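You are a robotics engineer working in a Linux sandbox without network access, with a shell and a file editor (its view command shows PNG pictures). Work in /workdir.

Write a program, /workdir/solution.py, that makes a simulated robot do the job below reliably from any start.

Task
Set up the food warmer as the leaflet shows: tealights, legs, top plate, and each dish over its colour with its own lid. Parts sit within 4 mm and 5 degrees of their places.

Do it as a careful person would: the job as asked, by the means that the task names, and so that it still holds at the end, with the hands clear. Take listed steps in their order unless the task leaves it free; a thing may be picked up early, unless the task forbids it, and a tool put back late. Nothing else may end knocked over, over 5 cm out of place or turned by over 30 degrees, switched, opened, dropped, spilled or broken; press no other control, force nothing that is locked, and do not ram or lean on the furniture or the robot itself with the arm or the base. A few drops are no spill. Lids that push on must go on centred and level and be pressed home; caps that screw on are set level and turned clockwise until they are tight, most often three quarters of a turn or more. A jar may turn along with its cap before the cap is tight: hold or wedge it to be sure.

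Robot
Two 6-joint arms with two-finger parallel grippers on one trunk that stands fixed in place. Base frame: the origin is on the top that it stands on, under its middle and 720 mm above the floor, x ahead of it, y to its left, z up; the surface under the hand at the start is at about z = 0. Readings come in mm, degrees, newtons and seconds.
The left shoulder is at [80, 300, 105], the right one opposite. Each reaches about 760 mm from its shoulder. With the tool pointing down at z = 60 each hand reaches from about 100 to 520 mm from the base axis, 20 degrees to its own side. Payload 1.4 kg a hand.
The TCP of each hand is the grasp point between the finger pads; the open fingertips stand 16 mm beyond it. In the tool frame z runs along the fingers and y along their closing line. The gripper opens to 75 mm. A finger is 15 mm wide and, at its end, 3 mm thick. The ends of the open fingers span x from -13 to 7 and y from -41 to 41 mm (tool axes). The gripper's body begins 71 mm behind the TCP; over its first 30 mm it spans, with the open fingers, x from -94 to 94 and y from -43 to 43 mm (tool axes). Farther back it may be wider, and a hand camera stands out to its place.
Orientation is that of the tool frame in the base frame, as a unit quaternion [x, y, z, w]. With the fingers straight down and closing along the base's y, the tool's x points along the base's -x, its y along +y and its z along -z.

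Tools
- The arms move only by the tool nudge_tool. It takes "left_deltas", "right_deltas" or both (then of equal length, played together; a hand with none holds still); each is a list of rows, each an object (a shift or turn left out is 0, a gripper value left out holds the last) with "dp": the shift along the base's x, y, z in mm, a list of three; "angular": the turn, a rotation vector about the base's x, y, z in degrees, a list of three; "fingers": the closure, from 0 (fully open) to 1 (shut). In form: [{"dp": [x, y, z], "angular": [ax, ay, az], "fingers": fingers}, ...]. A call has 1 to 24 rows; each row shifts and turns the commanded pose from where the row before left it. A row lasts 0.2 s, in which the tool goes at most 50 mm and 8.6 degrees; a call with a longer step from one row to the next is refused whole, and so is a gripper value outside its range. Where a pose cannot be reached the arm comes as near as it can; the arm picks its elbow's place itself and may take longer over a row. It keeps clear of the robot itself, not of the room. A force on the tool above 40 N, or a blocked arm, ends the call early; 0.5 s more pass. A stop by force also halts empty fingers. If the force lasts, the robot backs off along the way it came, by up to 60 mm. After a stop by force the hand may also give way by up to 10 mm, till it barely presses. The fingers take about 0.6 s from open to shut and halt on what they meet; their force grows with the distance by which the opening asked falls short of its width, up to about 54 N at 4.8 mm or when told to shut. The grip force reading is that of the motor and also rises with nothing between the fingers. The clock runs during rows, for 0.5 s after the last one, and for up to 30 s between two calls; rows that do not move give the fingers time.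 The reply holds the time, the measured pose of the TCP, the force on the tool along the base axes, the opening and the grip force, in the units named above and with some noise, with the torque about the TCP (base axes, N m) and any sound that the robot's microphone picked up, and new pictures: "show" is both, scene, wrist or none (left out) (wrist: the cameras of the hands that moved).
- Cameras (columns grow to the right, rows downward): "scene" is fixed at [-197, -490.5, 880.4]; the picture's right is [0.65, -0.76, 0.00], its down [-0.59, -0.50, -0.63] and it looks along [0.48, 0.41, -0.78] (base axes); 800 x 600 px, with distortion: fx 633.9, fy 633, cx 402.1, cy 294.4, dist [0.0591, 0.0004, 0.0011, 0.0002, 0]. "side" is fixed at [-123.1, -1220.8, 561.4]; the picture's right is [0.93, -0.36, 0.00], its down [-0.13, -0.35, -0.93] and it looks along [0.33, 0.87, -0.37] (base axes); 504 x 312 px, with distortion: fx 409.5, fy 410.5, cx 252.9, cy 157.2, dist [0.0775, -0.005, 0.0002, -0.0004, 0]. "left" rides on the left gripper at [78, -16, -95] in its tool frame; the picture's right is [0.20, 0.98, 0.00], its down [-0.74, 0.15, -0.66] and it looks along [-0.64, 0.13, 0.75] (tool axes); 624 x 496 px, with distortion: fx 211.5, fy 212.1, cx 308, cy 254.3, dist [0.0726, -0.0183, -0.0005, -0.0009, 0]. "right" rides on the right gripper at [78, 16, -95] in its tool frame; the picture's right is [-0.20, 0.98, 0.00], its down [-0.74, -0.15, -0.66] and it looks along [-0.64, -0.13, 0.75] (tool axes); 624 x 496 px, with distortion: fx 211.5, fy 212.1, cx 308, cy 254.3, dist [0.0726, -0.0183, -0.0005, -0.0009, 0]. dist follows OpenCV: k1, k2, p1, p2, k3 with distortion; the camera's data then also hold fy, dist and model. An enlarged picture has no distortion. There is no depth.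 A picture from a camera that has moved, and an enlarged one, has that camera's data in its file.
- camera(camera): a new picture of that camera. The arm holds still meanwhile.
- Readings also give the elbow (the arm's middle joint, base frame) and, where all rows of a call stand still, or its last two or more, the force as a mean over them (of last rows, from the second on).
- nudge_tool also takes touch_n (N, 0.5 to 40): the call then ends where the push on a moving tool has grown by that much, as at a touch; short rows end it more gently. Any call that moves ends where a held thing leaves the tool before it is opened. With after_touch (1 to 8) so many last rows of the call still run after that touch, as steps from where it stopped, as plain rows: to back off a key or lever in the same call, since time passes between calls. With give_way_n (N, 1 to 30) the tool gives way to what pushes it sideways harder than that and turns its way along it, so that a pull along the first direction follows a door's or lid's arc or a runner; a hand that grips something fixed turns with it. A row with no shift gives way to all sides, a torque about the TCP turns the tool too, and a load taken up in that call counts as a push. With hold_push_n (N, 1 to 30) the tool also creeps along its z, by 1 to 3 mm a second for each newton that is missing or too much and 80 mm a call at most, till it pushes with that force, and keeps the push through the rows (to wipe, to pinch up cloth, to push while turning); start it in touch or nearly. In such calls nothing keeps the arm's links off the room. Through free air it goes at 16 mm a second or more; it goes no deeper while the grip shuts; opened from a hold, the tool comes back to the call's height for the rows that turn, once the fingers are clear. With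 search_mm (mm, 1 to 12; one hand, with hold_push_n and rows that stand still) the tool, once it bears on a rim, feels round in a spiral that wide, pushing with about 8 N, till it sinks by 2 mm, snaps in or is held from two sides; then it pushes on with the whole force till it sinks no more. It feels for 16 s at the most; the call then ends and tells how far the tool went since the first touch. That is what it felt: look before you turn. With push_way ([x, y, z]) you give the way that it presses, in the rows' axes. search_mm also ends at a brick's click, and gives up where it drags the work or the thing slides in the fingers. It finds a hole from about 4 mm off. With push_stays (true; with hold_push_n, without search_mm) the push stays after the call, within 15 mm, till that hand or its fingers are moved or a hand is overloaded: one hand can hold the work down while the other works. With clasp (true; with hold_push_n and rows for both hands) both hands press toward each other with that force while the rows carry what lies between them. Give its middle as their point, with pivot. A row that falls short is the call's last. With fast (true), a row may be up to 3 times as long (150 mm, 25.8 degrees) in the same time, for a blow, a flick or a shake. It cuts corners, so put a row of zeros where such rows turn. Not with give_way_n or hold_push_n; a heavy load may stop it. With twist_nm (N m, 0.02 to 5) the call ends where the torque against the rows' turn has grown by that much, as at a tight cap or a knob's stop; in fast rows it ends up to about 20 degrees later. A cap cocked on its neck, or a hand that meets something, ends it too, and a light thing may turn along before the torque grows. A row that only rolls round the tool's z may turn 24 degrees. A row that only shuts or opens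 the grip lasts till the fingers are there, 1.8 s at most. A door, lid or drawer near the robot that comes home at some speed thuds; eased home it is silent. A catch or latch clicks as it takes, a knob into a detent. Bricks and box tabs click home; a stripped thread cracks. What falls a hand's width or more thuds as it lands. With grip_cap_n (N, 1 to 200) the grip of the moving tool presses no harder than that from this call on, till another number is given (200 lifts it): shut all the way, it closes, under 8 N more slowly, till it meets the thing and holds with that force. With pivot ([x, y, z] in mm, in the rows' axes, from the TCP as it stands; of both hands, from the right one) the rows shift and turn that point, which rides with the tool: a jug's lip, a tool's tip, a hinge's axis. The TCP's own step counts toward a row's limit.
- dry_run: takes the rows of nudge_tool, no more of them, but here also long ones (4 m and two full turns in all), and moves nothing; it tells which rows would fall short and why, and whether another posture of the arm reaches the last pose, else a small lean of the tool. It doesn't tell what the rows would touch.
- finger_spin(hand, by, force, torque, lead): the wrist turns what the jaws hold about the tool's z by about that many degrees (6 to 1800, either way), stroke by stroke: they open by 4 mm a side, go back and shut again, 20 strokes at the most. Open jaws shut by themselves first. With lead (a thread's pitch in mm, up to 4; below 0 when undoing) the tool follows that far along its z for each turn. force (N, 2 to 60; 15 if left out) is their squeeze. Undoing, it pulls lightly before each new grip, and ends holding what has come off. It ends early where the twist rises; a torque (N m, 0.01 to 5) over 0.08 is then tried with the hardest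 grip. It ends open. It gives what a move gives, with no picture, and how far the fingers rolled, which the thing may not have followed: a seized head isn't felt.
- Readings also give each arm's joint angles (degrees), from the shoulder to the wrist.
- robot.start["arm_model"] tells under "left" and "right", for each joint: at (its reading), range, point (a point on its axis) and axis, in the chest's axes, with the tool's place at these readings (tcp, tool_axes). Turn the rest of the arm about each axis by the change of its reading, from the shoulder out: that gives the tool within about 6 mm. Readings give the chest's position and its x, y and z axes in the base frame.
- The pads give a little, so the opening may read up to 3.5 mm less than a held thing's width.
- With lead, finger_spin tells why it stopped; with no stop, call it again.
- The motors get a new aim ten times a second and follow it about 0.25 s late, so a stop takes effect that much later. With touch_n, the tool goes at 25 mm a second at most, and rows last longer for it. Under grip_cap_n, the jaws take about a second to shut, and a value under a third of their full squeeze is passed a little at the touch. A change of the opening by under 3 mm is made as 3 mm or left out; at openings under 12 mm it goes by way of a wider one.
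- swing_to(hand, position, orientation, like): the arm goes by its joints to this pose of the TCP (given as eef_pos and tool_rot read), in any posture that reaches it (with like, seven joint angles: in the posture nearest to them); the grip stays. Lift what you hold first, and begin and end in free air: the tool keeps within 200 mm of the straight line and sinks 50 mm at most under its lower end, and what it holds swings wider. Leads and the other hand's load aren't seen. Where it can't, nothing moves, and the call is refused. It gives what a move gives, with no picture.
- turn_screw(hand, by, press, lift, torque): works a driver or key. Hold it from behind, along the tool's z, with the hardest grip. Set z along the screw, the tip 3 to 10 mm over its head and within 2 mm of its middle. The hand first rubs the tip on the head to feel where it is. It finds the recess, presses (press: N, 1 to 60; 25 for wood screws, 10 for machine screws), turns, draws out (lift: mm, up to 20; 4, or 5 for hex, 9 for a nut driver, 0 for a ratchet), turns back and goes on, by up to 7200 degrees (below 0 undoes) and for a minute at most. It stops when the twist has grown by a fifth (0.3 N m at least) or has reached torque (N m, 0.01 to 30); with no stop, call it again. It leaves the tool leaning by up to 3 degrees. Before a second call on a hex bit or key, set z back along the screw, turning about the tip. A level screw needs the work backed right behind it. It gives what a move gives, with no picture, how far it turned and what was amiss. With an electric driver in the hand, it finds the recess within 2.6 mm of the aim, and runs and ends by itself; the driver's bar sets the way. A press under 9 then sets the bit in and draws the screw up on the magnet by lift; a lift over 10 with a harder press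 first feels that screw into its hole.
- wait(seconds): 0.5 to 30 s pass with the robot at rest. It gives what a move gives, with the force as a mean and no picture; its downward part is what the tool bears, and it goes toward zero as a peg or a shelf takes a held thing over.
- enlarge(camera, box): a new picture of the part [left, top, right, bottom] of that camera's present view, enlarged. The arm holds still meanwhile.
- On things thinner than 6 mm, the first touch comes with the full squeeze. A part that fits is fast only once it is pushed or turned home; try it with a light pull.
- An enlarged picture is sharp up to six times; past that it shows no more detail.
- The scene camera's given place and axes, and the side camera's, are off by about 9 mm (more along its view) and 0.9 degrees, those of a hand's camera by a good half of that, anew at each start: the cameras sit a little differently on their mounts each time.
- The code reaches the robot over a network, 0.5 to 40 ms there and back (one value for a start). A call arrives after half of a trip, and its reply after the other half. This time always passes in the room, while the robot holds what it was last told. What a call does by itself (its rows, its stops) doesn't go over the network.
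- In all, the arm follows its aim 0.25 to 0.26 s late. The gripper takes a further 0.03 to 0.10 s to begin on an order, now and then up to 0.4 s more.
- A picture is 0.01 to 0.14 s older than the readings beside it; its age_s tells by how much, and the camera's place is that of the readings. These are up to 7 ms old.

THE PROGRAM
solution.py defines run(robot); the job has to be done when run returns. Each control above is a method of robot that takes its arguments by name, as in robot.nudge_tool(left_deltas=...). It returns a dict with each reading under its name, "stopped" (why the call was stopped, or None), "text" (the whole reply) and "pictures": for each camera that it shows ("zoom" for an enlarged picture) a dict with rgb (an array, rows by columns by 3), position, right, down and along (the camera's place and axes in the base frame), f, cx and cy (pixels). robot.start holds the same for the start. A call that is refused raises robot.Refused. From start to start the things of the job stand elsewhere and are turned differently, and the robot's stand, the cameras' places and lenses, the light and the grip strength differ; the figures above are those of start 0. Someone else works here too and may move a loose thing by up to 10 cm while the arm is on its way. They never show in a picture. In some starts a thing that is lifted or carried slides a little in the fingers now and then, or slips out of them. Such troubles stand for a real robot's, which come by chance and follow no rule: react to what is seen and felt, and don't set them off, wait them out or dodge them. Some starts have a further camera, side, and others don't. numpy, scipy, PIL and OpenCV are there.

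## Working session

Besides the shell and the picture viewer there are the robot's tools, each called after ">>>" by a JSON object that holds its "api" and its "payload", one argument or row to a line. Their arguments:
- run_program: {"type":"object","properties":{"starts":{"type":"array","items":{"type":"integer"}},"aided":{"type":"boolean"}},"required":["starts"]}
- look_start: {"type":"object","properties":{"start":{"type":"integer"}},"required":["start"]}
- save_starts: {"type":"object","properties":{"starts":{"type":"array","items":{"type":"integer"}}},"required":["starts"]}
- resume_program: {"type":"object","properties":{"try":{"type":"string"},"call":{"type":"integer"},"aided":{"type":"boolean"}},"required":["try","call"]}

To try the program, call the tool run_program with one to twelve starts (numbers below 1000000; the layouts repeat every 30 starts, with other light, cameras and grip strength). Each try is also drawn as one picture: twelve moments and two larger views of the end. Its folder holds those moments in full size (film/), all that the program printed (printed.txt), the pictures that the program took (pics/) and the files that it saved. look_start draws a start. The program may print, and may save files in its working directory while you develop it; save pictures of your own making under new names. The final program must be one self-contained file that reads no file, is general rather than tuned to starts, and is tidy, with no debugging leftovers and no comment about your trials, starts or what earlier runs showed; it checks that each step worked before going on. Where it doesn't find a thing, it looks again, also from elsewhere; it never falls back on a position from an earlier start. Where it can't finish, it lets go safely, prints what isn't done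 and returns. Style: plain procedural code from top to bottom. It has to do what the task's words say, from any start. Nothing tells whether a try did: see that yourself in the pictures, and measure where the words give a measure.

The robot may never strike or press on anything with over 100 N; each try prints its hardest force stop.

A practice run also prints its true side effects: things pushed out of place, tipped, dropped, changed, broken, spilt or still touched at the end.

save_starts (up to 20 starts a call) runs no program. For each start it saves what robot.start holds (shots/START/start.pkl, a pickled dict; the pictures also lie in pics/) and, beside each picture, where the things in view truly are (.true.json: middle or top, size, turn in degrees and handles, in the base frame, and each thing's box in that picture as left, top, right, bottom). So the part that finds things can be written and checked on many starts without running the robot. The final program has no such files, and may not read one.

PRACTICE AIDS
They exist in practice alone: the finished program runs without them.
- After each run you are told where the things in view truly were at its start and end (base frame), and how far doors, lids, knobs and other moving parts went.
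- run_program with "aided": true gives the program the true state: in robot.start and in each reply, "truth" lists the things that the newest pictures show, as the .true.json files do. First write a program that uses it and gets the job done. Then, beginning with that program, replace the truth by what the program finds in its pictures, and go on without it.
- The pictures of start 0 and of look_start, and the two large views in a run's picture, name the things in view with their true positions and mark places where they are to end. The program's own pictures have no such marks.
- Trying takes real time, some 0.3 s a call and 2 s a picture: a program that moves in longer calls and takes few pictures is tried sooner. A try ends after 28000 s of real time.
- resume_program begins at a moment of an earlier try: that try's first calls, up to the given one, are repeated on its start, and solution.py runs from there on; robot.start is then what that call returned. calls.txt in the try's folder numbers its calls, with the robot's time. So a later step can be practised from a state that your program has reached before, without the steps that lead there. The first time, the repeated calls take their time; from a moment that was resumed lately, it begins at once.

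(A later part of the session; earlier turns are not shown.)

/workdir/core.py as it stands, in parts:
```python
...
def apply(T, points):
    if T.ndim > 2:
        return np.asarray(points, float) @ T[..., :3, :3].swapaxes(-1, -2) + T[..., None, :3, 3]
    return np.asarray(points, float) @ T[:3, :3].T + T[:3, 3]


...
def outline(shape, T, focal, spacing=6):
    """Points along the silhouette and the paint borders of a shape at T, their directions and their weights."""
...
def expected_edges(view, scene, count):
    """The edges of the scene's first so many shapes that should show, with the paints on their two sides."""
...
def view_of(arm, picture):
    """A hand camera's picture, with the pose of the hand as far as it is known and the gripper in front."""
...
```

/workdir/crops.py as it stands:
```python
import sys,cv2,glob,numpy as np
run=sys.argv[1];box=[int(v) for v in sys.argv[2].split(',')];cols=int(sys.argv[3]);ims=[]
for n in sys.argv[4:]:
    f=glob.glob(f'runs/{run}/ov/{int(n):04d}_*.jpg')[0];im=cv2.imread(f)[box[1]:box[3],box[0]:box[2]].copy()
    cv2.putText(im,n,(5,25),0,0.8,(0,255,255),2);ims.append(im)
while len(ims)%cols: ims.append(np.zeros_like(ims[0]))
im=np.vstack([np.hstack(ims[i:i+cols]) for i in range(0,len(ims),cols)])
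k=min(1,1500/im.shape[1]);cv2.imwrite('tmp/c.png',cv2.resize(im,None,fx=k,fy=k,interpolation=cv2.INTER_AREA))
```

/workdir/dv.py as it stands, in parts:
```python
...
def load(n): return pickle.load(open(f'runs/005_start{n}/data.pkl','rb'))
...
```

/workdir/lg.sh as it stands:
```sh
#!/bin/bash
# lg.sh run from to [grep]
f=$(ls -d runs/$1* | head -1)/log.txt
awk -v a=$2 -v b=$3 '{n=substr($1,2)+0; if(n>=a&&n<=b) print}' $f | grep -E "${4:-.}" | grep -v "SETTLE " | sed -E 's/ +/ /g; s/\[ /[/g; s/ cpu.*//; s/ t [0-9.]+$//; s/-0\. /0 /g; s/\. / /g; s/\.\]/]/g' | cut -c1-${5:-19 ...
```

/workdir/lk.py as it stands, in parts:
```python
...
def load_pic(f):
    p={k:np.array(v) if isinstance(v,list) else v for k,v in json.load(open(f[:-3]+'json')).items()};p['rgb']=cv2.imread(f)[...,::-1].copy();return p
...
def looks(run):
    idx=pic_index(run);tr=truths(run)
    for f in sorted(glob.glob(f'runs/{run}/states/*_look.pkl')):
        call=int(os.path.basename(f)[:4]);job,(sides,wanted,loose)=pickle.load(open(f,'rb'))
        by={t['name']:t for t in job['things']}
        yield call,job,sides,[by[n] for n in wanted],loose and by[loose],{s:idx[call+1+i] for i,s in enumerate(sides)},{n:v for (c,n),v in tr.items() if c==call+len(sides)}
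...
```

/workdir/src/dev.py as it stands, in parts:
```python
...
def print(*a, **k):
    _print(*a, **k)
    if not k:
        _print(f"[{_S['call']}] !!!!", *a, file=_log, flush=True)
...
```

>>> {"api": "run_program", "payload": {
  "starts": [14,15,16,17],
  "aided": true
}}

```text
start 14: the program ran to its end; ended at 1086 s after 703 calls; force stops 0; side effects: none; picture: runs/017_start14/film.png
truly, at the start (base frame, mm): warmer leg middle [441.0, 215.0, 53.0], turned 0.0 degrees; warmer leg middle [441.0, 338.0, 53.0], turned 0.0 degrees; top plate middle [406.0, -190.0, 40.0], turned -90.0 degrees; tealight middle [473.0, 40.0, 16.0], turned -90.0 degrees; red dish middle [221.0, 185.0, 27.0], turned -90.0 degrees; red dish lid middle [331.0, -450.0, 29.0], turned -90.0 degrees; tealight middle [473.0, 112.0, 16.0], turned -90.0 degrees; yellow dish middle [346.0, 205.0, 27.0], turned -90.0 degrees; yellow dish lid middle [445.0, -450.0, 29.0], turned -90.0 degrees; tealight middle [371.0, 325.0, 16.0], turned -90.0 degrees; green dish middle [271.0, 315.0, 27.0], turned -90.0 degrees; green dish lid middle [217.0, -450.0, 29.0], turned -90.0 degrees; warmer base middle [241.0, -190.0, 21.0], turned -90.0 degrees; warmer parts board middle [331.0, -60.0, 10.0], turned -90.0 degrees; blue drying cloth middle [602.0, -497.0, 22.0], its own corners [[544.0, -388.0, 1.0], [603.0, -503.0, 1.0], [513.0, -625.0, 13.0], [666.0, -511.0, 1.0]], 18% lying open; food warmer leaflet middle [609.0, -35.0, 133.0], turned -90.0 degrees
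truly, at the end (base frame, mm): warmer leg middle [242.0, -348.0, 66.0], turned -90.0 degrees; warmer leg middle [242.0, -32.0, 66.0], turned -90.0 degrees; top plate middle [241.0, -190.0, 117.0], turned -90.0 degrees; tealight middle [241.0, -288.0, 30.0], turned -162.0 degrees; red dish middle [241.0, -91.0, 86.0], turned -60.0 degrees; red dish lid middle [241.0, -91.0, 119.0], turned -36.0 degrees; tealight middle [240.0, -190.0, 30.0], turned -85.0 degrees; yellow dish middle [240.0, -192.0, 86.0], turned -118.0 degrees; yellow dish lid middle [240.0, -192.0, 119.0], turned 12.0 degrees; tealight middle [242.0, -93.0, 30.0], turned 114.0 degrees; green dish middle [238.0, -286.0, 86.0], turned 106.0 degrees; green dish lid middle [239.0, -286.0, 119.0], turned -72.0 degrees; warmer base middle [241.0, -190.0, 21.0], turned -90.0 degrees; blue drying cloth middle [602.0, -497.0, 22.0], its own corners [[544.0, -388.0, 1.0], [603.0, -503.0, 1.0], [513.0, -625.0, 13.0], [666.0, -511.0, 1.0]], 18% lying open; warmer parts board middle [331.0, -60.0, 10.0], turned -90.0 degrees
Setback: the tealight 3 isn't where it was.
Setback: out of reach.
Setback: the tealight 1 has been moved.
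Setback: the green dish slipped out of the right hand.
The food warmer is set up.

start 15: the program ran to its end; ended at 914 s after 606 calls; force stops 0; side effects: none; picture: runs/017_start15/film.png
truly, at the start (base frame, mm): warmer leg middle [441.0, 215.0, 53.0], turned 0.0 degrees; warmer leg middle [441.0, 338.0, 53.0], turned 0.0 degrees; top plate middle [406.0, -190.0, 40.0], turned -90.0 degrees; tealight middle [473.0, 40.0, 16.0], turned -90.0 degrees; red dish middle [221.0, 185.0, 27.0], turned -90.0 degrees; red dish lid middle [331.0, -450.0, 29.0], turned -90.0 degrees; tealight middle [473.0, 112.0, 16.0], turned -90.0 degrees; yellow dish middle [346.0, 205.0, 27.0], turned -90.0 degrees; yellow dish lid middle [445.0, -450.0, 29.0], turned -90.0 degrees; tealight middle [371.0, 325.0, 16.0], turned -90.0 degrees; green dish middle [271.0, 315.0, 27.0], turned -90.0 degrees; green dish lid middle [217.0, -450.0, 29.0], turned -90.0 degrees; warmer base middle [241.0, -190.0, 21.0], turned -90.0 degrees; warmer parts board middle [331.0, -60.0, 10.0], turned -90.0 degrees; blue drying cloth middle [602.0, -497.0, 22.0], its own corners [[544.0, -388.0, 1.0], [603.0, -503.0, 1.0], [513.0, -625.0, 13.0], [666.0, -511.0, 1.0]], 18% lying open; food warmer leaflet middle [599.0, -60.0, 133.0], turned -90.0 degrees
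truly, at the end (base frame, mm): warmer leg middle [241.0, -348.0, 66.0], turned -90.0 degrees; warmer leg middle [241.0, -32.0, 66.0], turned -90.0 degrees; top plate middle [241.0, -190.0, 117.0], turned -90.0 degrees; tealight middle [241.0, -288.0, 30.0], turned 126.0 degrees; red dish middle [240.0, -93.0, 86.0], turned -142.0 degrees; red dish lid middle [240.0, -93.0, 119.0], turned -36.0 degrees; tealight middle [241.0, -190.0, 30.0], turned -30.0 degrees; yellow dish middle [239.0, -191.0, 86.0], turned -123.0 degrees; yellow dish lid middle [240.0, -191.0, 119.0], turned -60.0 degrees; tealight middle [241.0, -92.0, 30.0], turned 114.0 degrees; green dish middle [239.0, -289.0, 86.0], turned -134.0 degrees; green dish lid middle [239.0, -288.0, 119.0], turned -78.0 degrees; warmer base middle [241.0, -190.0, 21.0], turned -90.0 degrees; warmer parts board middle [331.0, -60.0, 10.0], turned -90.0 degrees; blue drying cloth middle [602.0, -497.0, 22.0], its own corners [[544.0, -388.0, 1.0], [603.0, -503.0, 1.0], [513.0, -625.0, 13.0], [666.0, -511.0, 1.0]], 18% lying open
The food warmer is set up.

start 16: the program ran to its end; ended at 1042 s after 565 calls; force stops 0; side effects: none; picture: runs/017_start16/film.png
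truly, at the start (base frame, mm): warmer leg middle [441.0, 215.0, 53.0], turned 0.0 degrees; warmer leg middle [441.0, 338.0, 53.0], turned 0.0 degrees; top plate middle [406.0, -190.0, 40.0], turned -90.0 degrees; tealight middle [473.0, 40.0, 16.0], turned -90.0 degrees; red dish middle [221.0, 185.0, 27.0], turned -90.0 degrees; red dish lid middle [331.0, -450.0, 29.0], turned -90.0 degrees; tealight middle [473.0, 112.0, 16.0], turned -90.0 degrees; yellow dish middle [346.0, 205.0, 27.0], turned -90.0 degrees; yellow dish lid middle [445.0, -450.0, 29.0], turned -90.0 degrees; tealight middle [371.0, 325.0, 16.0], turned -90.0 degrees; green dish middle [271.0, 315.0, 27.0], turned -90.0 degrees; green dish lid middle [217.0, -450.0, 29.0], turned -90.0 degrees; warmer base middle [241.0, -190.0, 21.0], turned -90.0 degrees; warmer parts board middle [331.0, -60.0, 10.0], turned -90.0 degrees; blue drying cloth middle [602.0, -497.0, 22.0], its own corners [[544.0, -388.0, 1.0], [603.0, -503.0, 1.0], [513.0, -625.0, 13.0], [666.0, -511.0, 1.0]], 18% lying open; food warmer leaflet middle [603.0, -37.0, 133.0], turned -90.0 degrees
truly, at the end (base frame, mm): warmer leg middle [255.0, 111.0, 53.0], turned 0.0 degrees; warmer leg middle [441.0, 338.0, 53.0], turned 0.0 degrees; top plate middle [406.0, -190.0, 40.0], turned -90.0 degrees; tealight middle [241.0, -288.0, 30.0], turned 126.0 degrees; red dish middle [223.0, 193.0, 27.0], turned -83.0 degrees; red dish lid middle [331.0, -450.0, 29.0], turned -90.0 degrees; tealight middle [240.0, -191.0, 30.0], turned -60.0 degrees; yellow dish middle [346.0, 205.0, 27.0], turned -90.0 degrees; yellow dish lid middle [445.0, -450.0, 29.0], turned -90.0 degrees; tealight middle [240.0, -92.0, 30.0], turned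 114.0 degrees; green dish middle [271.0, 315.0, 27.0], turned -90.0 degrees; green dish lid middle [217.0, -450.0, 29.0], turned -90.0 degrees; warmer base middle [241.0, -190.0, 21.0], turned -90.0 degrees; warmer parts board middle [331.0, -60.0, 10.0], turned -90.0 degrees; blue drying cloth middle [602.0, -497.0, 22.0], its own corners [[544.0, -388.0, 1.0], [603.0, -503.0, 1.0], [513.0, -625.0, 13.0], [666.0, -511.0, 1.0]], 18% lying open
Setback: something is in the hand's way.
Setback: something is in the hand's way.
Setback: something is in the hand's way.
Setback: the leg 1 can't be set down as it is held.
Setback: the leg 1 can't be set down as it is held.
Setback: the leg 1 is nowhere to be seen.
Setback: the leg 1 is nowhere to be seen.
Setback: the leg 1 is nowhere to be seen.
Setback: the leg 1 is nowhere to be seen.
Setback: the leg 1 is nowhere to be seen.
Setback: the leg 1 is nowhere to be seen.
Setback: the leg 1 is nowhere to be seen.
Setback: giving up on the leg 1.
Not in place: plate, red dish, yellow dish, green dish, red lid, yellow lid, green lid, leg 1, leg 2

start 17: the program ran to its end; ended at 1244 s after 811 calls; force stops 0; side effects: none; picture: runs/017_start17/film.png
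truly, at the start (base frame, mm): warmer leg middle [441.0, 215.0, 53.0], turned 0.0 degrees; warmer leg middle [441.0, 338.0, 53.0], turned 0.0 degrees; top plate middle [406.0, -190.0, 40.0], turned -90.0 degrees; tealight middle [473.0, 40.0, 16.0], turned -90.0 degrees; red dish middle [221.0, 185.0, 27.0], turned -90.0 degrees; red dish lid middle [331.0, -450.0, 29.0], turned -90.0 degrees; tealight middle [473.0, 112.0, 16.0], turned -90.0 degrees; yellow dish middle [346.0, 205.0, 27.0], turned -90.0 degrees; yellow dish lid middle [445.0, -450.0, 29.0], turned -90.0 degrees; tealight middle [371.0, 325.0, 16.0], turned -90.0 degrees; green dish middle [271.0, 315.0, 27.0], turned -90.0 degrees; green dish lid middle [217.0, -450.0, 29.0], turned -90.0 degrees; warmer base middle [241.0, -190.0, 21.0], turned -90.0 degrees; warmer parts board middle [331.0, -60.0, 10.0], turned -90.0 degrees; blue drying cloth middle [602.0, -497.0, 22.0], its own corners [[544.0, -388.0, 1.0], [603.0, -503.0, 1.0], [513.0, -625.0, 13.0], [666.0, -511.0, 1.0]], 18% lying open; food warmer leaflet middle [599.0, -60.0, 133.0], turned -90.0 degrees
truly, at the end (base frame, mm): warmer leg middle [241.0, -348.0, 67.0], turned -90.0 degrees; warmer leg middle [241.0, -32.0, 67.0], turned -91.0 degrees; top plate middle [406.0, -190.0, 40.0], turned -90.0 degrees; tealight middle [241.0, -288.0, 30.0], turned 120.0 degrees; red dish middle [221.0, 185.0, 27.0], turned -90.0 degrees; red dish lid middle [331.0, -450.0, 29.0], turned -90.0 degrees; tealight middle [241.0, -190.0, 30.0], turned -24.0 degrees; yellow dish middle [346.0, 205.0, 27.0], turned -90.0 degrees; yellow dish lid middle [445.0, -450.0, 29.0], turned -90.0 degrees; tealight middle [241.0, -92.0, 30.0], turned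 115.0 degrees; green dish middle [271.0, 315.0, 27.0], turned -90.0 degrees; green dish lid middle [217.0, -450.0, 29.0], turned -90.0 degrees; warmer base middle [241.0, -190.0, 21.0], turned -90.0 degrees; warmer parts board middle [331.0, -60.0, 10.0], turned -90.0 degrees; blue drying cloth middle [602.0, -497.0, 22.0], its own corners [[544.0, -388.0, 1.0], [603.0, -503.0, 1.0], [513.0, -625.0, 13.0], [666.0, -511.0, 1.0]], 18% lying open
Setback: the tealight 3 isn't where it was.
Setback: the leg 2 isn't where it was.
Setback: the leg 2 isn't where it was.
Setback: the leg 2 isn't where it was.
Setback: something is in the hand's way.
Setback: the leg 2 isn't where it was.
Setback: the leg 2 isn't where it was.
Setback: the leg 2 isn't where it was.
Setback: the leg 2 isn't where it was.
Setback: the plate slipped out of the left hand.
Setback: the leg 2 isn't where it was.
Setback: something is in the hand's way.
Setback: giving up on the plate.
Not in place: plate, red dish, yellow dish, green dish, red lid, yellow lid, green lid
```

```bash
cd /workdir; for s in 14 16 17; do echo == $s; ./lg.sh 017_start$s 0 9999 '!!!!|FOUND|SEARCH|TEXT' 210 | head -32; done
```

```text
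== 14
[61] !!!! Setback: the tealight 3 isn't where it was.
[61] SEARCH ['tealight 3']
[83] FOUND? tealight 3 True [246.3 52.5 8 ] yaw 0.0 tilt 0.0 TRUE [257.0, 53.0] foot 8.0 yaw -78.0 tilt 0
[219] STOP/TEXT None ["left hand out of reach, approached as far as the arm can: row 1 (row 1: the arm can't take that pose from this posture; short by 0.0 mm and 4.0 degrees)"]
[220] !!!! Setback: out of reach.
[224] !!!! Setback: the tealight 1 has been moved.
[546] STOP/TEXT stopped in row 4 (right hand): the held thing left the tool; the commanded pose is now the measured one ['stopped in row 4 (right hand): the held thing left the tool; the commanded pose is now t
[547] !!!! Setback: the green dish slipped out of the right hand.
[547] SEARCH ['green dish']
[570] FOUND? green dish True [177.8 86.2 8 ] yaw 0.0 tilt 0.0 TRUE [188.0, 86.0] foot 8.0 yaw -135.0 tilt 0
[703] !!!! The food warmer is set up.
== 16
[249] !!!! Setback: something is in the hand's way.
[256] !!!! Setback: something is in the hand's way.
[261] !!!! Setback: something is in the hand's way.
[261] !!!! Setback: the leg 1 can't be set down as it is held.
[261] !!!! Setback: the leg 1 can't be set down as it is held.
[268] SEARCH ['red dish', 'leg 1']
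[312] FOUND? red dish True [225.3 195.9 8 ] yaw 0.0 tilt 0.1 TRUE [223.0, 193.0] foot 8.0 yaw -83.0 tilt 0
[312] FOUND? leg 1 False [259.4 71.7 20.2] yaw -89.8 tilt 1.1 TRUE [255.0, 111.0] foot 8.0 yaw 0.0 tilt 90
[312] !!!! Setback: the leg 1 is nowhere to be seen.
[312] SEARCH ['leg 1']
[354] FOUND? leg 1 False [259.4 71.7 20.2] yaw -89.8 tilt 1.1 TRUE [255.0, 111.0] foot 8.0 yaw 0.0 tilt 90
[354] !!!! Setback: the leg 1 is nowhere to be seen.
[354] SEARCH ['leg 1']
[396] FOUND? leg 1 False [259.4 71.7 20.2] yaw -89.8 tilt 1.1 TRUE [255.0, 111.0] foot 8.0 yaw 0.0 tilt 90
[396] !!!! Setback: the leg 1 is nowhere to be seen.
[396] SEARCH ['leg 1']
[438] FOUND? leg 1 False [259.4 71.7 20.2] yaw -89.8 tilt 1.1 TRUE [255.0, 111.0] foot 8.0 yaw 0.0 tilt 90
[438] !!!! Setback: the leg 1 is nowhere to be seen.
[438] SEARCH ['leg 1']
[480] FOUND? leg 1 False [259.4 71.7 20.2] yaw -89.8 tilt 1.1 TRUE [255.0, 111.0] foot 8.0 yaw 0.0 tilt 90
[480] !!!! Setback: the leg 1 is nowhere to be seen.
[480] SEARCH ['leg 1']
[522] FOUND? leg 1 False [259.4 71.7 20.2] yaw -89.8 tilt 1.1 TRUE [255.0, 111.0] foot 8.0 yaw 0.0 tilt 90
[522] !!!! Setback: the leg 1 is nowhere to be seen.
[522] SEARCH ['leg 1']
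[564] FOUND? leg 1 False [259.4 71.7 20.2] yaw -89.8 tilt 1.1 TRUE [255.0, 111.0] foot 8.0 yaw 0.0 tilt 90
[564] !!!! Setback: the leg 1 is nowhere to be seen.
[564] !!!! Setback: giving up on the leg 1.
[565] !!!! Not in place: plate, red dish, yellow dish, green dish, red lid, yellow lid, green lid, leg 1, leg 2
== 17
[54] !!!! Setback: the tealight 3 isn't where it was.
[54] SEARCH ['tealight 3']
[76] FOUND? tealight 3 True [279.7 56.5 8 ] yaw -0.0 tilt 0.0 TRUE [268.0, 53.0] foot 8.0 yaw -150.0 tilt 0
[352] !!!! Setback: the leg 2 isn't where it was.
[402] !!!! Setback: the leg 2 isn't where it was.
[453] !!!! Setback: the leg 2 isn't where it was.
[466] !!!! Setback: something is in the hand's way.
[477] SEARCH ['plate']
[499] FOUND? plate True [417.3 -184.1 19.7] yaw 0.6 tilt 0.4 TRUE [404.0, -188.0] foot 20.0 yaw -90.0 tilt 0
[524] !!!! Setback: the leg 2 isn't where it was.
[572] !!!! Setback: the leg 2 isn't where it was.
[621] !!!! Setback: the leg 2 isn't where it was.
[669] !!!! Setback: the leg 2 isn't where it was.
[715] STOP/TEXT stopped in row 4 (left hand): the held thing left the tool; the commanded pose is now the measured one ['stopped in row 4 (left hand): the held thing left the tool; the commanded pose is now the
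[716] !!!! Setback: the plate slipped out of the left hand.
[739] SEARCH ['plate']
[761] FOUND? plate True [396.5 -185.6 19.8] yaw 0.0 tilt 0.3 TRUE [383.0, -190.0] foot 20.0 yaw -90.0 tilt 0
[783] !!!! Setback: the leg 2 isn't where it was.
[797] !!!! Setback: something is in the hand's way.
[808] !!!! Setback: giving up on the plate.
[811] !!!! Not in place: plate, red dish, yellow dish, green dish, red lid, yellow lid, green lid
```

```bash
cd /workdir && ./lg.sh 017_start14 50 61 . 230 | grep -v " \.[lr] "; ./lg.sh 017_start17 45 54 . 230 | grep -v " \.[lr] "; ./lg.sh 017_start14 216 224 . 200; ls runs/017_start14/ov | head -12 | tr '\n' ' '
```

```text
[51] LET_GO tealight 3 [181.1 27 7.3] yaw -65.9 tilt 2.2 left at [179.8 30.1 29.7] lean 17 roll 0
[54] locate cam change [-0.2 0.2 0.3 0.2 0.1 0 ] board:45/1.00 base:34/0.74 plate:42/0.50 reddish:8/0.45 tealight2:4/0.00
[54] refit tealight 3 slack 0.7/1.0 support 0.78 change [1.3 0.4 0.6 -1.6 0.8 0 ]
[54] refit tealight 3 slack 2.5/3.0 support 0.85 change [-0.1 1.7 2.3 -1.6 1.7 0 ]
[54] refit tealight 3 slack 8.0/8.0 support 0.87 change [-1.3 3.3 3.7 -0.8 2.3 0 ]
[54] look tealight 3 [182.4 27.3 8.6] yaw -65.9 tilt 1.8 change [1.3 0.4 0.6 -1.6 0.8 0 ] TRUE [192.0, 31.0] foot 8.0 yaw -77.0 tilt 0
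[54] seated? tealight 3 False [3.6 0.6 1.8]
[54] MOVE_ON tealight 3
[54] PICK tealight 3 right at [182.4 27.3 30.1] lean 0 roll 3
[61] locate cam change [3.2 -2.8 -0.2 -0.4 0.4 0.3] board:25/1.00 base:45/0.90 plate:16/0.72
[61] refit tealight 3 slack 0.7/1.0 support 0.00 change [0 0 0 0 0 0]
[61] refit tealight 3 slack 2.5/3.0 support 0.00 change [0 0 0 0 0 0]
[61] refit tealight 3 slack 8.0/8.0 support 0.00 change [0 0 0 0 0 0]
[61] look tealight 3 [182.4 27.3 8.6] yaw -65.9 tilt 1.8 change [0 0 0 0 0 0] TRUE [257.0, 53.0] foot 8.0 yaw -78.0 tilt 0
[61] !!!! Setback: the tealight 3 isn't where it was.
[61] MOVE_ON tealight 3
[61] SEARCH ['tealight 3']
[47] locate cam change [-0.5 -0.1 -0.4 0.1 -0.1 -0.2] board:93/1.00 base:75/0.99 plate:32/0.26 reddish:39/0.79 tealight2:5/1.00
[47] refit plate slack 0.1/8.0 support 0.33 change [2.2 -3.7 0 0 0 -0.9]
[47] refit plate slack 0.1/8.0 support 0.38 change [3.2 0.3 0 0 0 -0.4]
[47] refit plate slack 0.1/8.0 support 0.36 change [3 -0.4 0 0 0 -0.4]
[47] refit plate slack 0.1/8.0 support 0.24 change [3.4 -1.7 0 0 0 -0.2]
[47] refit tealight 3 slack 0.7/1.0 support 1.00 change [-0.1 0.7 0.2 -0.7 -0.5 0 ]
[47] look tealight 3 [220.1 50.2 8.2] yaw -60.3 tilt 0.9 change [-0.1 0.7 0.2 -0.7 -0.5 0 ] TRUE [209.0, 47.0] foot 8.0 yaw -150.0 tilt 0
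[47] seated? tealight 3 True [0.2 0.2 0.9]
[47] MOVE_ON tealight 3
[47] PICK tealight 3 right at [220.1 50.2 29.5] lean 0 roll 0
[54] locate cam change [3.1 -2.2 -1.6 -0.1 -0.4 -0.1] board:33/1.00 base:41/1.00 plate:37/0.74 tealight3:25/0.00
[54] refit tealight 3 slack 0.1/8.0 support 0.00 change [0 0 0 0 0 0]
[54] refit tealight 3 slack 0.1/8.0 support 0.23 change [0.9 4.7 0 0 0 0 ]
[54] refit tealight 3 slack 0.1/8.0 support 0.00 change [-2.2 2.9 0 0 0 0 ]
[54] refit tealight 3 slack 0.1/8.0 support 0.18 change [-0.8 3.6 0 0 0 0 ]
[54] look tealight 3 [220.1 50.2 8 ] yaw -60.3 tilt 0.0 change [0 0 0 0 0 0] TRUE [268.0, 53.0] foot 8.0 yaw -150.0 tilt 0
[54] !!!! Setback: the tealight 3 isn't where it was.
[54] MOVE_ON tealight 3
[54] SEARCH ['tealight 3']
[216] .l n2 cmd [-0.8 1.6 -0.1 0 0 0 ] got [-0.2 0.2 0 -0.2 -0.1 -0.1] at [233.1 -105.5 52 ] F [0.7 -3.3 0.1] op 37.1 g 9.6
[217] .l n2 cmd [-0.7 1.5 -0.1 0 0 0 ] got [-0.5 0 0.4 -0.5 -0.1 0 ] at [232.6 -105.5 52.4] F [2.7 -6.8 1.2] op 37.1 g 9.8
[218] .l n2 cmd [-0.3 1.4 -0.3 0 0 0 ] got [0.4 0.5 -0.2 -0.2 -0.1 0 ] at [233 -105 52.2] F [1.3 -3.3 0.6] op 37.1 g 9.3
[218] LET_GO tealight 1 [230.2 -93.2 26.7] yaw -66.0 tilt 14.6 left at [228.1 -88.1 45.6] lean 13 roll 1
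[219] .l n3 cmd [0 0 0 0 0 0] got [0.6 -1.3 -0.2 -0.4 -0.2 0 ] at [233.6 -106.3 52 ] F [0.7 -2.3 -0.1] op 52.0 g 0.1
[219] STOP/TEXT None ["left hand out of reach, approached as far as the arm can: row 1 (row 1: the arm can't take that pose from this posture; short by 0.0 mm and 4.0 degrees)"]
[220] wait 52.0 51.7 []
[220] !!!! Setback: out of reach.
[220] MOVE_ON tealight 1
[220] seated? tealight 1 False [0.2 4.7 14.6]
[220] PICK tealight 1 left at [228 -88.2 47.5] lean 15 roll 1
[221] .l n3 cmd [0 0 0 0 0 0] got [0 0.1 -0.1 0 0 0 ] at [233.5 -106.2 51.9] F [-0.1 -1 0.4] op 52.0 g 0.0
[222] .l n5 cmd [-3.2 7 33.3 -1.3 -0.2 -0.1] got [-10.1 23.6 27.3 -0.7 0 -0.1] at [223.4 -82.6 79.2] F [0.5 -2.4 0.2] op 52.0 g 0.0
[223] .l n4 cmd [6.9 -16.7 -1 -0.6 -0.2 0 ] got [7 -15.8 1.6 -0.5 -0.3 0 ] at [230.4 -98.4 80.8] F [-1.3 1.1 -1 ] op 52.0 g 0.1
[224] locate cam change [-1 -0.1 -0.7 0.2 -0.3 -0.1] board:70/0.97 base:165/1.00 plate:130/0.69 redlid:11/0.82 yellowlid:3/1.00 greenlid:5/0.21 tealight2:7/1.00
[224] refit tealight 1 slack 0.7/1.0 support 0.31 change [-0.2 0.4 -0.5 -0.1 0 0 ]
[224] refit tealight 1 slack 2.5/3.0 support 0.48 change [1 -1.8 1.1 2 0.9 0 ]
[224] refit tealight 1 slack 8.0/8.0 support 1.00 change [-0.7 1.9 -1.5 12.9 5.9 0 ]
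[224] look tealight 1 [229.4 -91.2 25.2] yaw -66.0 tilt 0.5 change [-0.7 1.9 -1.5 12.9 5.9 0 ] TRUE [242.0, -93.0] foot 22.0 yaw 114.0 tilt 0
[224] !!!! Setback: the tealight 1 has been moved.
[224] MOVE_ON tealight 1
[224] seated? tealight 1 False [2.5 3.2 0.5]
[224] PICK tealight 1 right at [229.4 -91.2 46.7] lean 0 roll 3
0028_left.jpg 0034_left.jpg 0038_left.jpg 0054_left.jpg 0061_right.jpg 0087_right.jpg 0092_right.jpg 0096_right.jpg 0099_right.jpg 0118_right.jpg 0125_left.jpg 0132_left.jpg 
```

```bash
cd /workdir && ./lg.sh 017_start16 228 268 . 200 | grep -v locate
```

```text
[228] .l n24 cmd [52.4 210.8 43.4 1.3 0.5 74.5] got [53.2 209.3 44.8 1.1 0.1 74.3] at [281.4 269.9 145.5] F [1.2 0 -0.6] op 31.6 g 0.0
[229] .l n9 cmd [-25.4 59.7 15.5 0.3 0.3 25.9] got [-25.7 59.3 14.9 0.2 0.4 26.1] at [255.7 329.2 160.4] F [4.5 1.5 2.8] op 31.6 g 0.0
[230] .r n3 cmd [0 0 0 0 0 0] got [0.1 0.1 0 0 -0.1 0 ] at [206.6 -430.1 161.1] F [0 -0.3 -0.4] op 31.9 g 0.0
[231] .r n24 cmd [143.4 191.3 -17.4 0.8 0.2 64.8] got [143.2 190.6 -17.5 0.8 0.3 64.4] at [349.8 -239.5 143.6] F [-1.3 -1.3 -0.5] op 31.9 g 0.1
[232] .r n24 cmd [-119.2 297.4 -12.8 4.4 -2.7 64.7] got [-120.1 298.1 -12.6 3.4 -4 65 ] at [229.7 58.6 131 ] F [0.2 -0.2 0.6] op 31.9 g 0.1
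[233] .r n2 cmd [0.7 0.5 -5.7 -2.4 0.8 0.2] got [0.8 1.3 -6.3 -2.1 0.7 0.3] at [230.5 59.9 124.7] F [2.8 6.1 2.6] op 31.9 g 0.1
[234] look leg 1 [229 57.9 8 ] yaw -90.3 tilt 0.0 change [-0.7 -0.5 0 0 0 0.1] TRUE [225.0, 56.0] foot 8.0 yaw -1.0 tilt 0
[235] .r n2 cmd [-0.9 0.4 -3.6 -0.7 0 0.2] got [0.1 -0.6 -2.9 -1 0 0.3] at [230.6 59.3 121.8] F [0.3 -2 -0.2] op 31.9 g 0.1
[236] .r n2 cmd [-1.1 0.2 0 -0.1 0.1 -0.2] got [-0.7 0.2 0 0 0 0 ] at [229.9 59.5 121.8] F [0.3 -0.9 -1 ] op 31.9 g 0.0
[237] .r n2 cmd [-0.4 0 0 -0.1 0.1 -0.2] got [-0.1 0.3 0 -0.2 0.3 -0.3] at [229.8 59.8 121.8] F [-0.1 -2.8 -0.8] op 31.9 g 0.0
[237] settled [-0.3 -0.3 -0.1 -1.2 0.4 0.1]
[238] .r n12 cmd [-0.3 -0.4 -60.1 -1.3 0.4 0.1] got [-1 -0.7 -60.1 -1.5 0.3 0 ] at [228.8 59.1 61.7] F [0 0.3 0.2] op 31.9 g 0.0
[238] settled [0.7 0.3 0 0.2 0.1 0.2]
[239] .r n3 cmd [0 0 0 0 0 0] got [0.5 0.4 -0.3 0.1 -0.1 -0.1] at [229.3 59.5 61.4] F [-0.1 0.6 -0.2] op 13.6 g 28.4
[240] .r n5 cmd [0.5 0.4 19.7 0.1 -0.1 -0.1] got [0 0 16.8 -0.1 0.1 0 ] at [229.3 59.5 78.2] F [-0.6 -0.8 -1.5] op 13.6 g 28.0
[241] refit leg 1 slack 0.7/1.6 support 0.60 change [-0.3 0.2 -0.1 0.4 -0.4 -0.3]
[241] refit leg 1 slack 3.0/2.4 support 0.60 change [0.3 -0.3 -0.2 0.1 -0.8 -0.5]
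[241] refit leg 1 slack 7.0/4.6 support 0.58 change [1.6 -0.9 -0.5 -0.4 -1.7 -0.6]
[241] look leg 1 [229.4 58.3 24.8] yaw -90.7 tilt 0.6 change [0.4 0.5 0 0.6 -0.4 -0.4] TRUE [225.0, 56.0] foot 24.0 yaw -1.0 tilt 0
[241] PUT_DOWN leg 1 seat [245.9 -346.2 21.9] yaw 0.2 tilt 0.0
[242] .r n24 cmd [85.6 -295.9 27.7 -0.4 0.3 -56.9] got [85.6 -293.4 28.5 -0.4 0.4 -56.5] at [314.9 -233.9 106.7] F [5.2 1.5 0.6] op 13.6 g 27.8
[243] .r n14 cmd [-74.2 -113.2 -8.4 -0.1 0.1 -32.1] got [-56 -105.6 -6.4 3.9 -3.8 -32.2] at [258.9 -339.5 100.3] F [4.1 2.4 1.9] op 13.6 g 27.8
[244] .r n4 cmd [-18.2 -10.1 -5.6 -2.8 4.7 -0.4] got [-23.8 0.6 -6.3 0.4 5.8 -1 ] at [235.1 -338.9 94 ] F [1.7 4.7 1.3] op 13.6 g 27.7
[245] refit leg 1 slack 0.7/1.6 support 0.08 change [0.3 0.1 -0.1 -0.7 -0.2 -0.9]
[245] refit leg 1 slack 3.0/5.3 support 0.20 change [-1.5 -1 -3.2 -2.5 1.3 1.7]
[245] refit leg 1 slack 7.0/14.8 support 0.16 change [5.8 -2.9 -6 -5 -3.9 -5.1]
[245] look base [245.7 -187.9 7.9] yaw 0.3 tilt 0.0 change [0.4 0.3 0 0 0 0.1] TRUE [241.0, -190.0] foot 8.0 yaw -90.0 tilt 0
[245] look leg 1 [243.4 -329.7 44.8] yaw 179.7 tilt 3.5 change [3.8 3 3 0.4 -1 0.1] TRUE [275.0, -331.0] foot 20.0 yaw -87.0 tilt 79
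[246] .r n5 cmd [-2.3 -2.4 3.2 -0.4 1 0 ] got [-14.6 -2.3 4.6 -0.3 3.8 0.2] at [220.5 -341.2 98.6] F [-1 4.1 1.9] op 13.3 g 26.9
[247] .r n4 cmd [17.9 -10.8 -6.8 -3.1 -3.8 0.7] got [0.4 -0.9 -0.7 -0.3 0.2 0 ] at [220.9 -342.1 97.9] F [-3 5.1 5.8] op 13.6 g 27.3
[248] .r n2 cmd [0 0 -2 0 0 0] got [-0.7 0.1 -0.8 0 0.1 0 ] at [220.2 -342 97.1] F [-1.2 6.3 7.4] op 13.6 g 27.9
[249] .r n6 cmd [-18.2 10 13.3 2.8 4.1 -0.7] got [-1.6 0.6 1.5 0.3 0.7 0 ] at [218.6 -341.4 98.6] F [0.1 3.8 -1.5] op 13.6 g 28.0
[249] !!!! Setback: something is in the hand's way.
[249] PUT_DOWN leg 1 spot [230 60 8] yaw 90.0 tilt 0.0
[250] .r n24 cmd [90.5 220.5 2.1 1.3 -2.3 56.1] got [91.3 198.4 4.2 -4.7 -5.2 56.6] at [309.9 -143 102.8] F [-0.6 -2 -0.5] op 13.3 g 26.7
[251] .r n15 cmd [-82.2 180.9 -21.1 1.8 -1.5 34.1] got [-81.5 180.2 -18.5 1.8 -1.6 34 ] at [228.4 37.2 84.3] F [-1.8 -1.9 -1.6] op 13.3 g 26.3
[252] .r n5 cmd [0.1 22.2 -16.2 0.8 5.8 0 ] got [0.1 20.6 -10.1 0.8 5.2 0.2] at [228.5 57.8 74.2] F [-1.1 -1.9 1 ] op 13.3 g 26.2
[253] refit leg 1 slack 0.7/1.6 support 0.00 change [0 0 0 0.1 0.1 0.1]
[253] refit leg 1 slack 3.0/2.4 support 0.11 change [2.1 -1 -4.6 -0.8 -4.3 1.2]
[253] refit leg 1 slack 7.0/4.6 support 0.11 change [3.1 0.4 -6.6 0.6 -4.9 0.2]
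[253] look leg 1 [228.5 55.8 21.8] yaw -89.9 tilt 1.2 change [-2 -2.6 -2.2 -0.5 1.6 -0.1] TRUE [224.0, 95.0] foot 8.0 yaw 0.0 tilt 89
[254] .r n2 cmd [0.6 2.2 0.4 0.6 -1.6 0.1] got [-0.8 0.1 -1.5 -0.1 -0.7 0.1] at [227.7 57.9 72.7] F [0.2 2.5 3.4] op 13.3 g 26.6
[255] .r n2 cmd [1.7 3 -3 0 0 0 ] got [0.2 0.5 -0.1 -0.2 0 -0.1] at [227.9 58.4 72.6] F [-0.4 -2.9 1.3] op 13.3 g 26.7
[256] .r n4 cmd [-2.9 -6.2 13.1 -0.9 0.3 0.1] got [-0.1 -0.7 2.2 -0.3 0.2 0.1] at [227.8 57.7 74.8] F [0.1 -0.6 -1 ] op 13.3 g 26.2
[256] !!!! Setback: something is in the hand's way.
[256] PUT_DOWN leg 1 spot [260 70 8] yaw 90.0 tilt 0.0
[257] .r n5 cmd [30.9 13.2 8 0.8 -0.3 -0.1] got [29.4 12.9 10.2 0.6 -0.4 -0.1] at [257.2 70.6 85 ] F [-2.3 -6.7 -1.9] op 13.3 g 26.4
[258] .r n3 cmd [1.6 1 -14.4 0.6 0 -0.2] got [1.6 1.9 -12.2 0.5 0 -0.1] at [258.8 72.5 72.8] F [1.8 3.5 2.3] op 13.3 g 26.4
[259] refit red dish slack 0.1/8.0 support 0.53 change [2.6 7.3 0 0 0 0 ]
[259] refit red dish slack 0.1/8.0 support 0.06 change [-2 -0.5 0 0 0 0 ]
[259] refit red dish slack 0.1/8.0 support 0.53 change [-1.4 6 0 0 0 0 ]
[259] refit leg 1 slack 0.7/1.6 support 0.00 change [0 0 0 0.1 0.1 0.1]
[259] refit leg 1 slack 3.0/2.4 support 0.13 change [2.3 -0.2 -4.7 -0.1 -4.6 0.3]
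[259] refit leg 1 slack 7.0/4.6 support 0.19 change [3.3 9 -5.7 6.5 -5.9 -9.3]
[259] look leg 1 [259.1 70.7 19.4] yaw -89.8 tilt 0.3 change [-0.9 -0.2 -0.9 -0.1 0.2 0.1] TRUE [254.0, 110.0] foot 8.0 yaw 0.0 tilt 91
[260] .r n2 cmd [0.7 0.1 -5.1 0.1 -0.2 -0.1] got [-0.4 -0.5 -0.3 0.6 -0.4 0 ] at [258.4 72 72.5] F [-0.5 2.2 3.2] op 13.3 g 26.2
[261] .r n4 cmd [-1.1 0.3 13 0.4 -0.1 0.2] got [0 0.4 5.5 -0.1 0.1 0 ] at [258.4 72.4 78 ] F [1.7 3 -0.2] op 13.3 g 26.5
[261] !!!! Setback: something is in the hand's way.
[261] PUT_DOWN leg 1 spot [300 80 8] yaw 90.0 tilt 0.0
[261] !!!! Setback: the leg 1 can't be set down as it is held.
[261] PUT_DOWN leg 1 spot [330 70 8] yaw 90.0 tilt 0.0
[261] !!!! Setback: the leg 1 can't be set down as it is held.
[262] .r n2 cmd [0 0 -4 0 0 0] got [-0.1 1 -2.2 0.1 -0.1 0 ] at [258.3 73.4 75.8] F [0.6 0.4 -0.5] op 13.3 g 26.8
[263] .r n2 cmd [0.1 -0.7 -4 0 0 0 ] got [0.3 -0.6 -3 0.2 0 0 ] at [258.6 72.8 72.8] F [1.5 1.9 2.4] op 13.3 g 26.6
[264] .r n2 cmd [-0.1 -0.3 -4 0 0 0 ] got [-0.2 -0.5 -0.3 0.4 -0.2 0 ] at [258.4 72.3 72.5] F [0.7 2.9 3.2] op 13.3 g 26.7
[265] .r n2 cmd [0 0.1 -4 0 0 0 ] got [-0.1 0.1 -0.2 0.2 -0.1 0 ] at [258.3 72.4 72.3] F [0.9 1.4 4.7] op 13.3 g 26.8
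[266] .r n4 cmd [0.2 0.2 8 0 0 0 ] got [0.2 0.1 1.3 -0.2 0.1 0 ] at [258.5 72.5 73.6] F [-1.3 -3.1 -2.1] op 13.3 g 26.4
[266] LET_GO leg 1 [259.4 71.7 20.2] yaw -89.8 tilt 1.1 right at [259.5 71.1 69.9] lean 0 roll 29
[267] .r n3 cmd [0 0 0 0 0 0] got [0.7 0.9 -0.6 0 0 0 ] at [259.2 73.4 73 ] F [-1.6 -2.5 0.1] op 32.2 g 0.1
[268] .r n9 cmd [0.7 2.1 47.5 3.2 -1.6 0 ] got [1.1 2.5 44.4 3 -1.4 0 ] at [260.3 75.9 117.4] F [0.7 -0.8 0.4] op 32.2 g 0.0
[268] MOVE_ON leg 1
[268] SEARCH ['red dish', 'leg 1']
```

```bash
cd /workdir && python3 crops.py 017_start16 200,200,1100,850 2 241 245 253 259; ls runs/017_start16/film; grep -E "^ *(24[0-6]) " runs/017_start16/calls.txt | cut -c1-150; python3 - <<'E'
import pickle,numpy as np
np.set_printoptions(precision=1,suppress=True,linewidth=200)
f=open('/workdir/runs/017_start16/raw.pkl','rb')
while True:
    try: c,k,r=pickle.load(f)
    except EOFError: break
    if c in(240,): p=np.array(r['right_eef_pos'])
    if c in(242,243):
        for row in k['right_deltas']:
            p=p+row.get('dp',0);print(c,p) if c==243 else None
        print(c,'read',r['right_eef_pos'],r['right_wrist_force'],r['right_ft_torque'])
E
```

```text
00_0s.png
01_59s.png
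02_87s.png
03_128s.png
04_184s.png
05_238s.png
06_334s.png
07_415s.png
08_576s.png
09_796s.png
10_887s.png
11_1042s.png
240 384.1 s nudge_tool
241 384.1 s camera
242 389.7 s nudge_tool
243 393.0 s nudge_tool
244 394.3 s nudge_tool
245 394.4 s camera
246 396.1 s nudge_tool
242 read [314.9, -233.9, 106.7] [5.2, 1.5, 0.6] [-0.03, 0.07, 0.04]
243 [ 311.5 -247.5  105.9]
243 [ 307.6 -258.4  105.9]
243 [ 303.3 -268.8  105.8]
243 [ 298.5 -278.9  105.8]
243 [ 293.4 -288.5  105.8]
243 [ 287.8 -297.8  105.7]
243 [ 281.9 -306.6  105.7]
243 [ 275.7 -314.9  105.7]
243 [ 269.2 -322.8  105.6]
243 [ 262.4 -330.2  105.6]
243 [ 255.4 -337.2   97.5]
243 [ 248.1 -343.6   97.5]
243 [ 240.7 -349.6   97.5]
243 [ 240.7 -349.6   97.5]
243 read [258.9, -339.5, 100.3] [4.1, 2.4, 1.9] [0.16, -0.21, 0.04]
```

View /workdir/tmp/c.png

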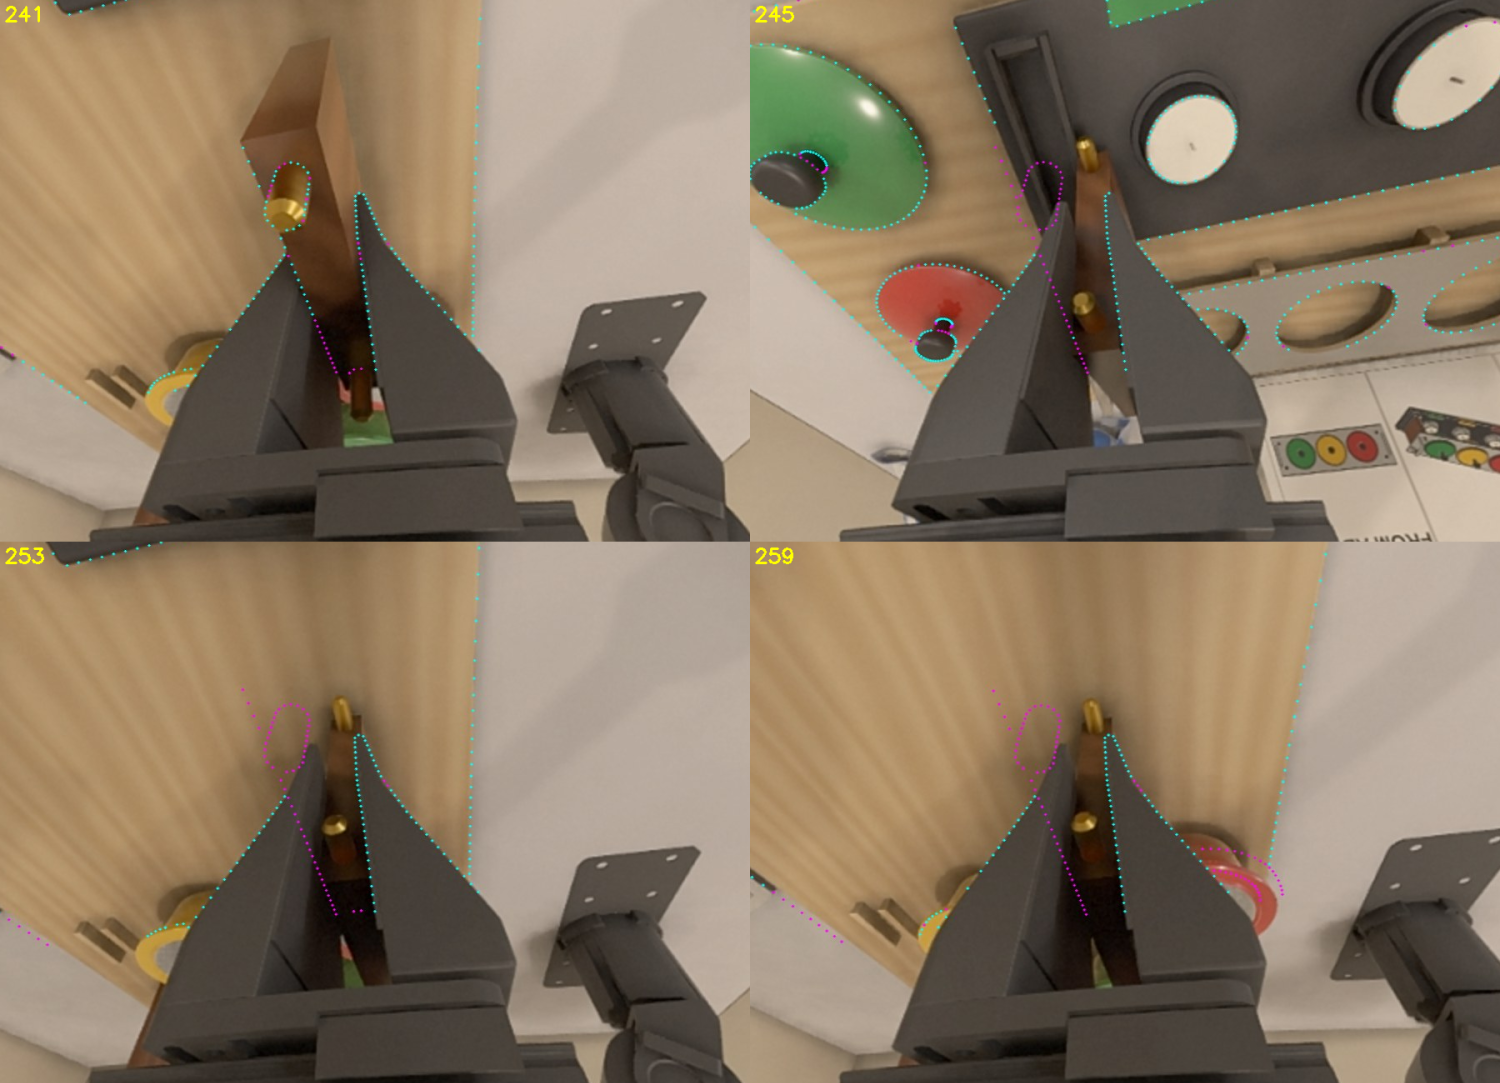

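```bash
cd /workdir && cat > t14.py <<'E'
from lk import *
run='017_start16'
for call,job,sides,wanted,loose,files,tr in looks(run):
    if call==240:
        arm=job['arms']['right'];v=view_of(arm,load_pic(files['right']));t=arm['held'];cam=v['tool']@v['mount'];T=inv(cam)@t['T']
        loc,d,w=outline(t['shape'],T,211);print(len(loc),np.unique(loc[np.abs(loc[:,1])>6][:,1:].round(),axis=0))
        e=expected_edges(v,[(t['shape'],T)]+v['in_front'],1);P=apply(inv(T),e['points']);print(P[np.abs(P[:,1])>6].round())
        print(inv(T)[:3,3])
E
python3 t14.py
```

```text
86 [[ 7. 75.]]
[[-33.   7.  75.]
 [-30.   7.  75.]
 [-28.   7.  75.]
 [-25.   7.  75.]
 [-22.   7.  75.]
 [-20.   7.  75.]
 [-17.   7.  75.]
 [-15.   7.  75.]
 [-12.   7.  75.]
 [ -9.   7.  75.]
 [ -7.   7.  75.]
 [ -4.   7.  75.]
 [ -1.   7.  75.]
 [  1.   7.  75.]
 [  4.   7.  75.]
 [  7.   7.  75.]
 [  9.   7.  75.]
 [ 12.   7.  75.]
 [ 15.   7.  75.]
 [ 17.   7.  75.]
 [ 20.   7.  75.]
 [ 22.   7.  75.]
 [ 36.   7.  75.]
 [ 38.   7.  75.]
 [ 41.   7.  75.]
 [ 44.   7.  75.]]
[ 67.6 -18.9 136.8]
```

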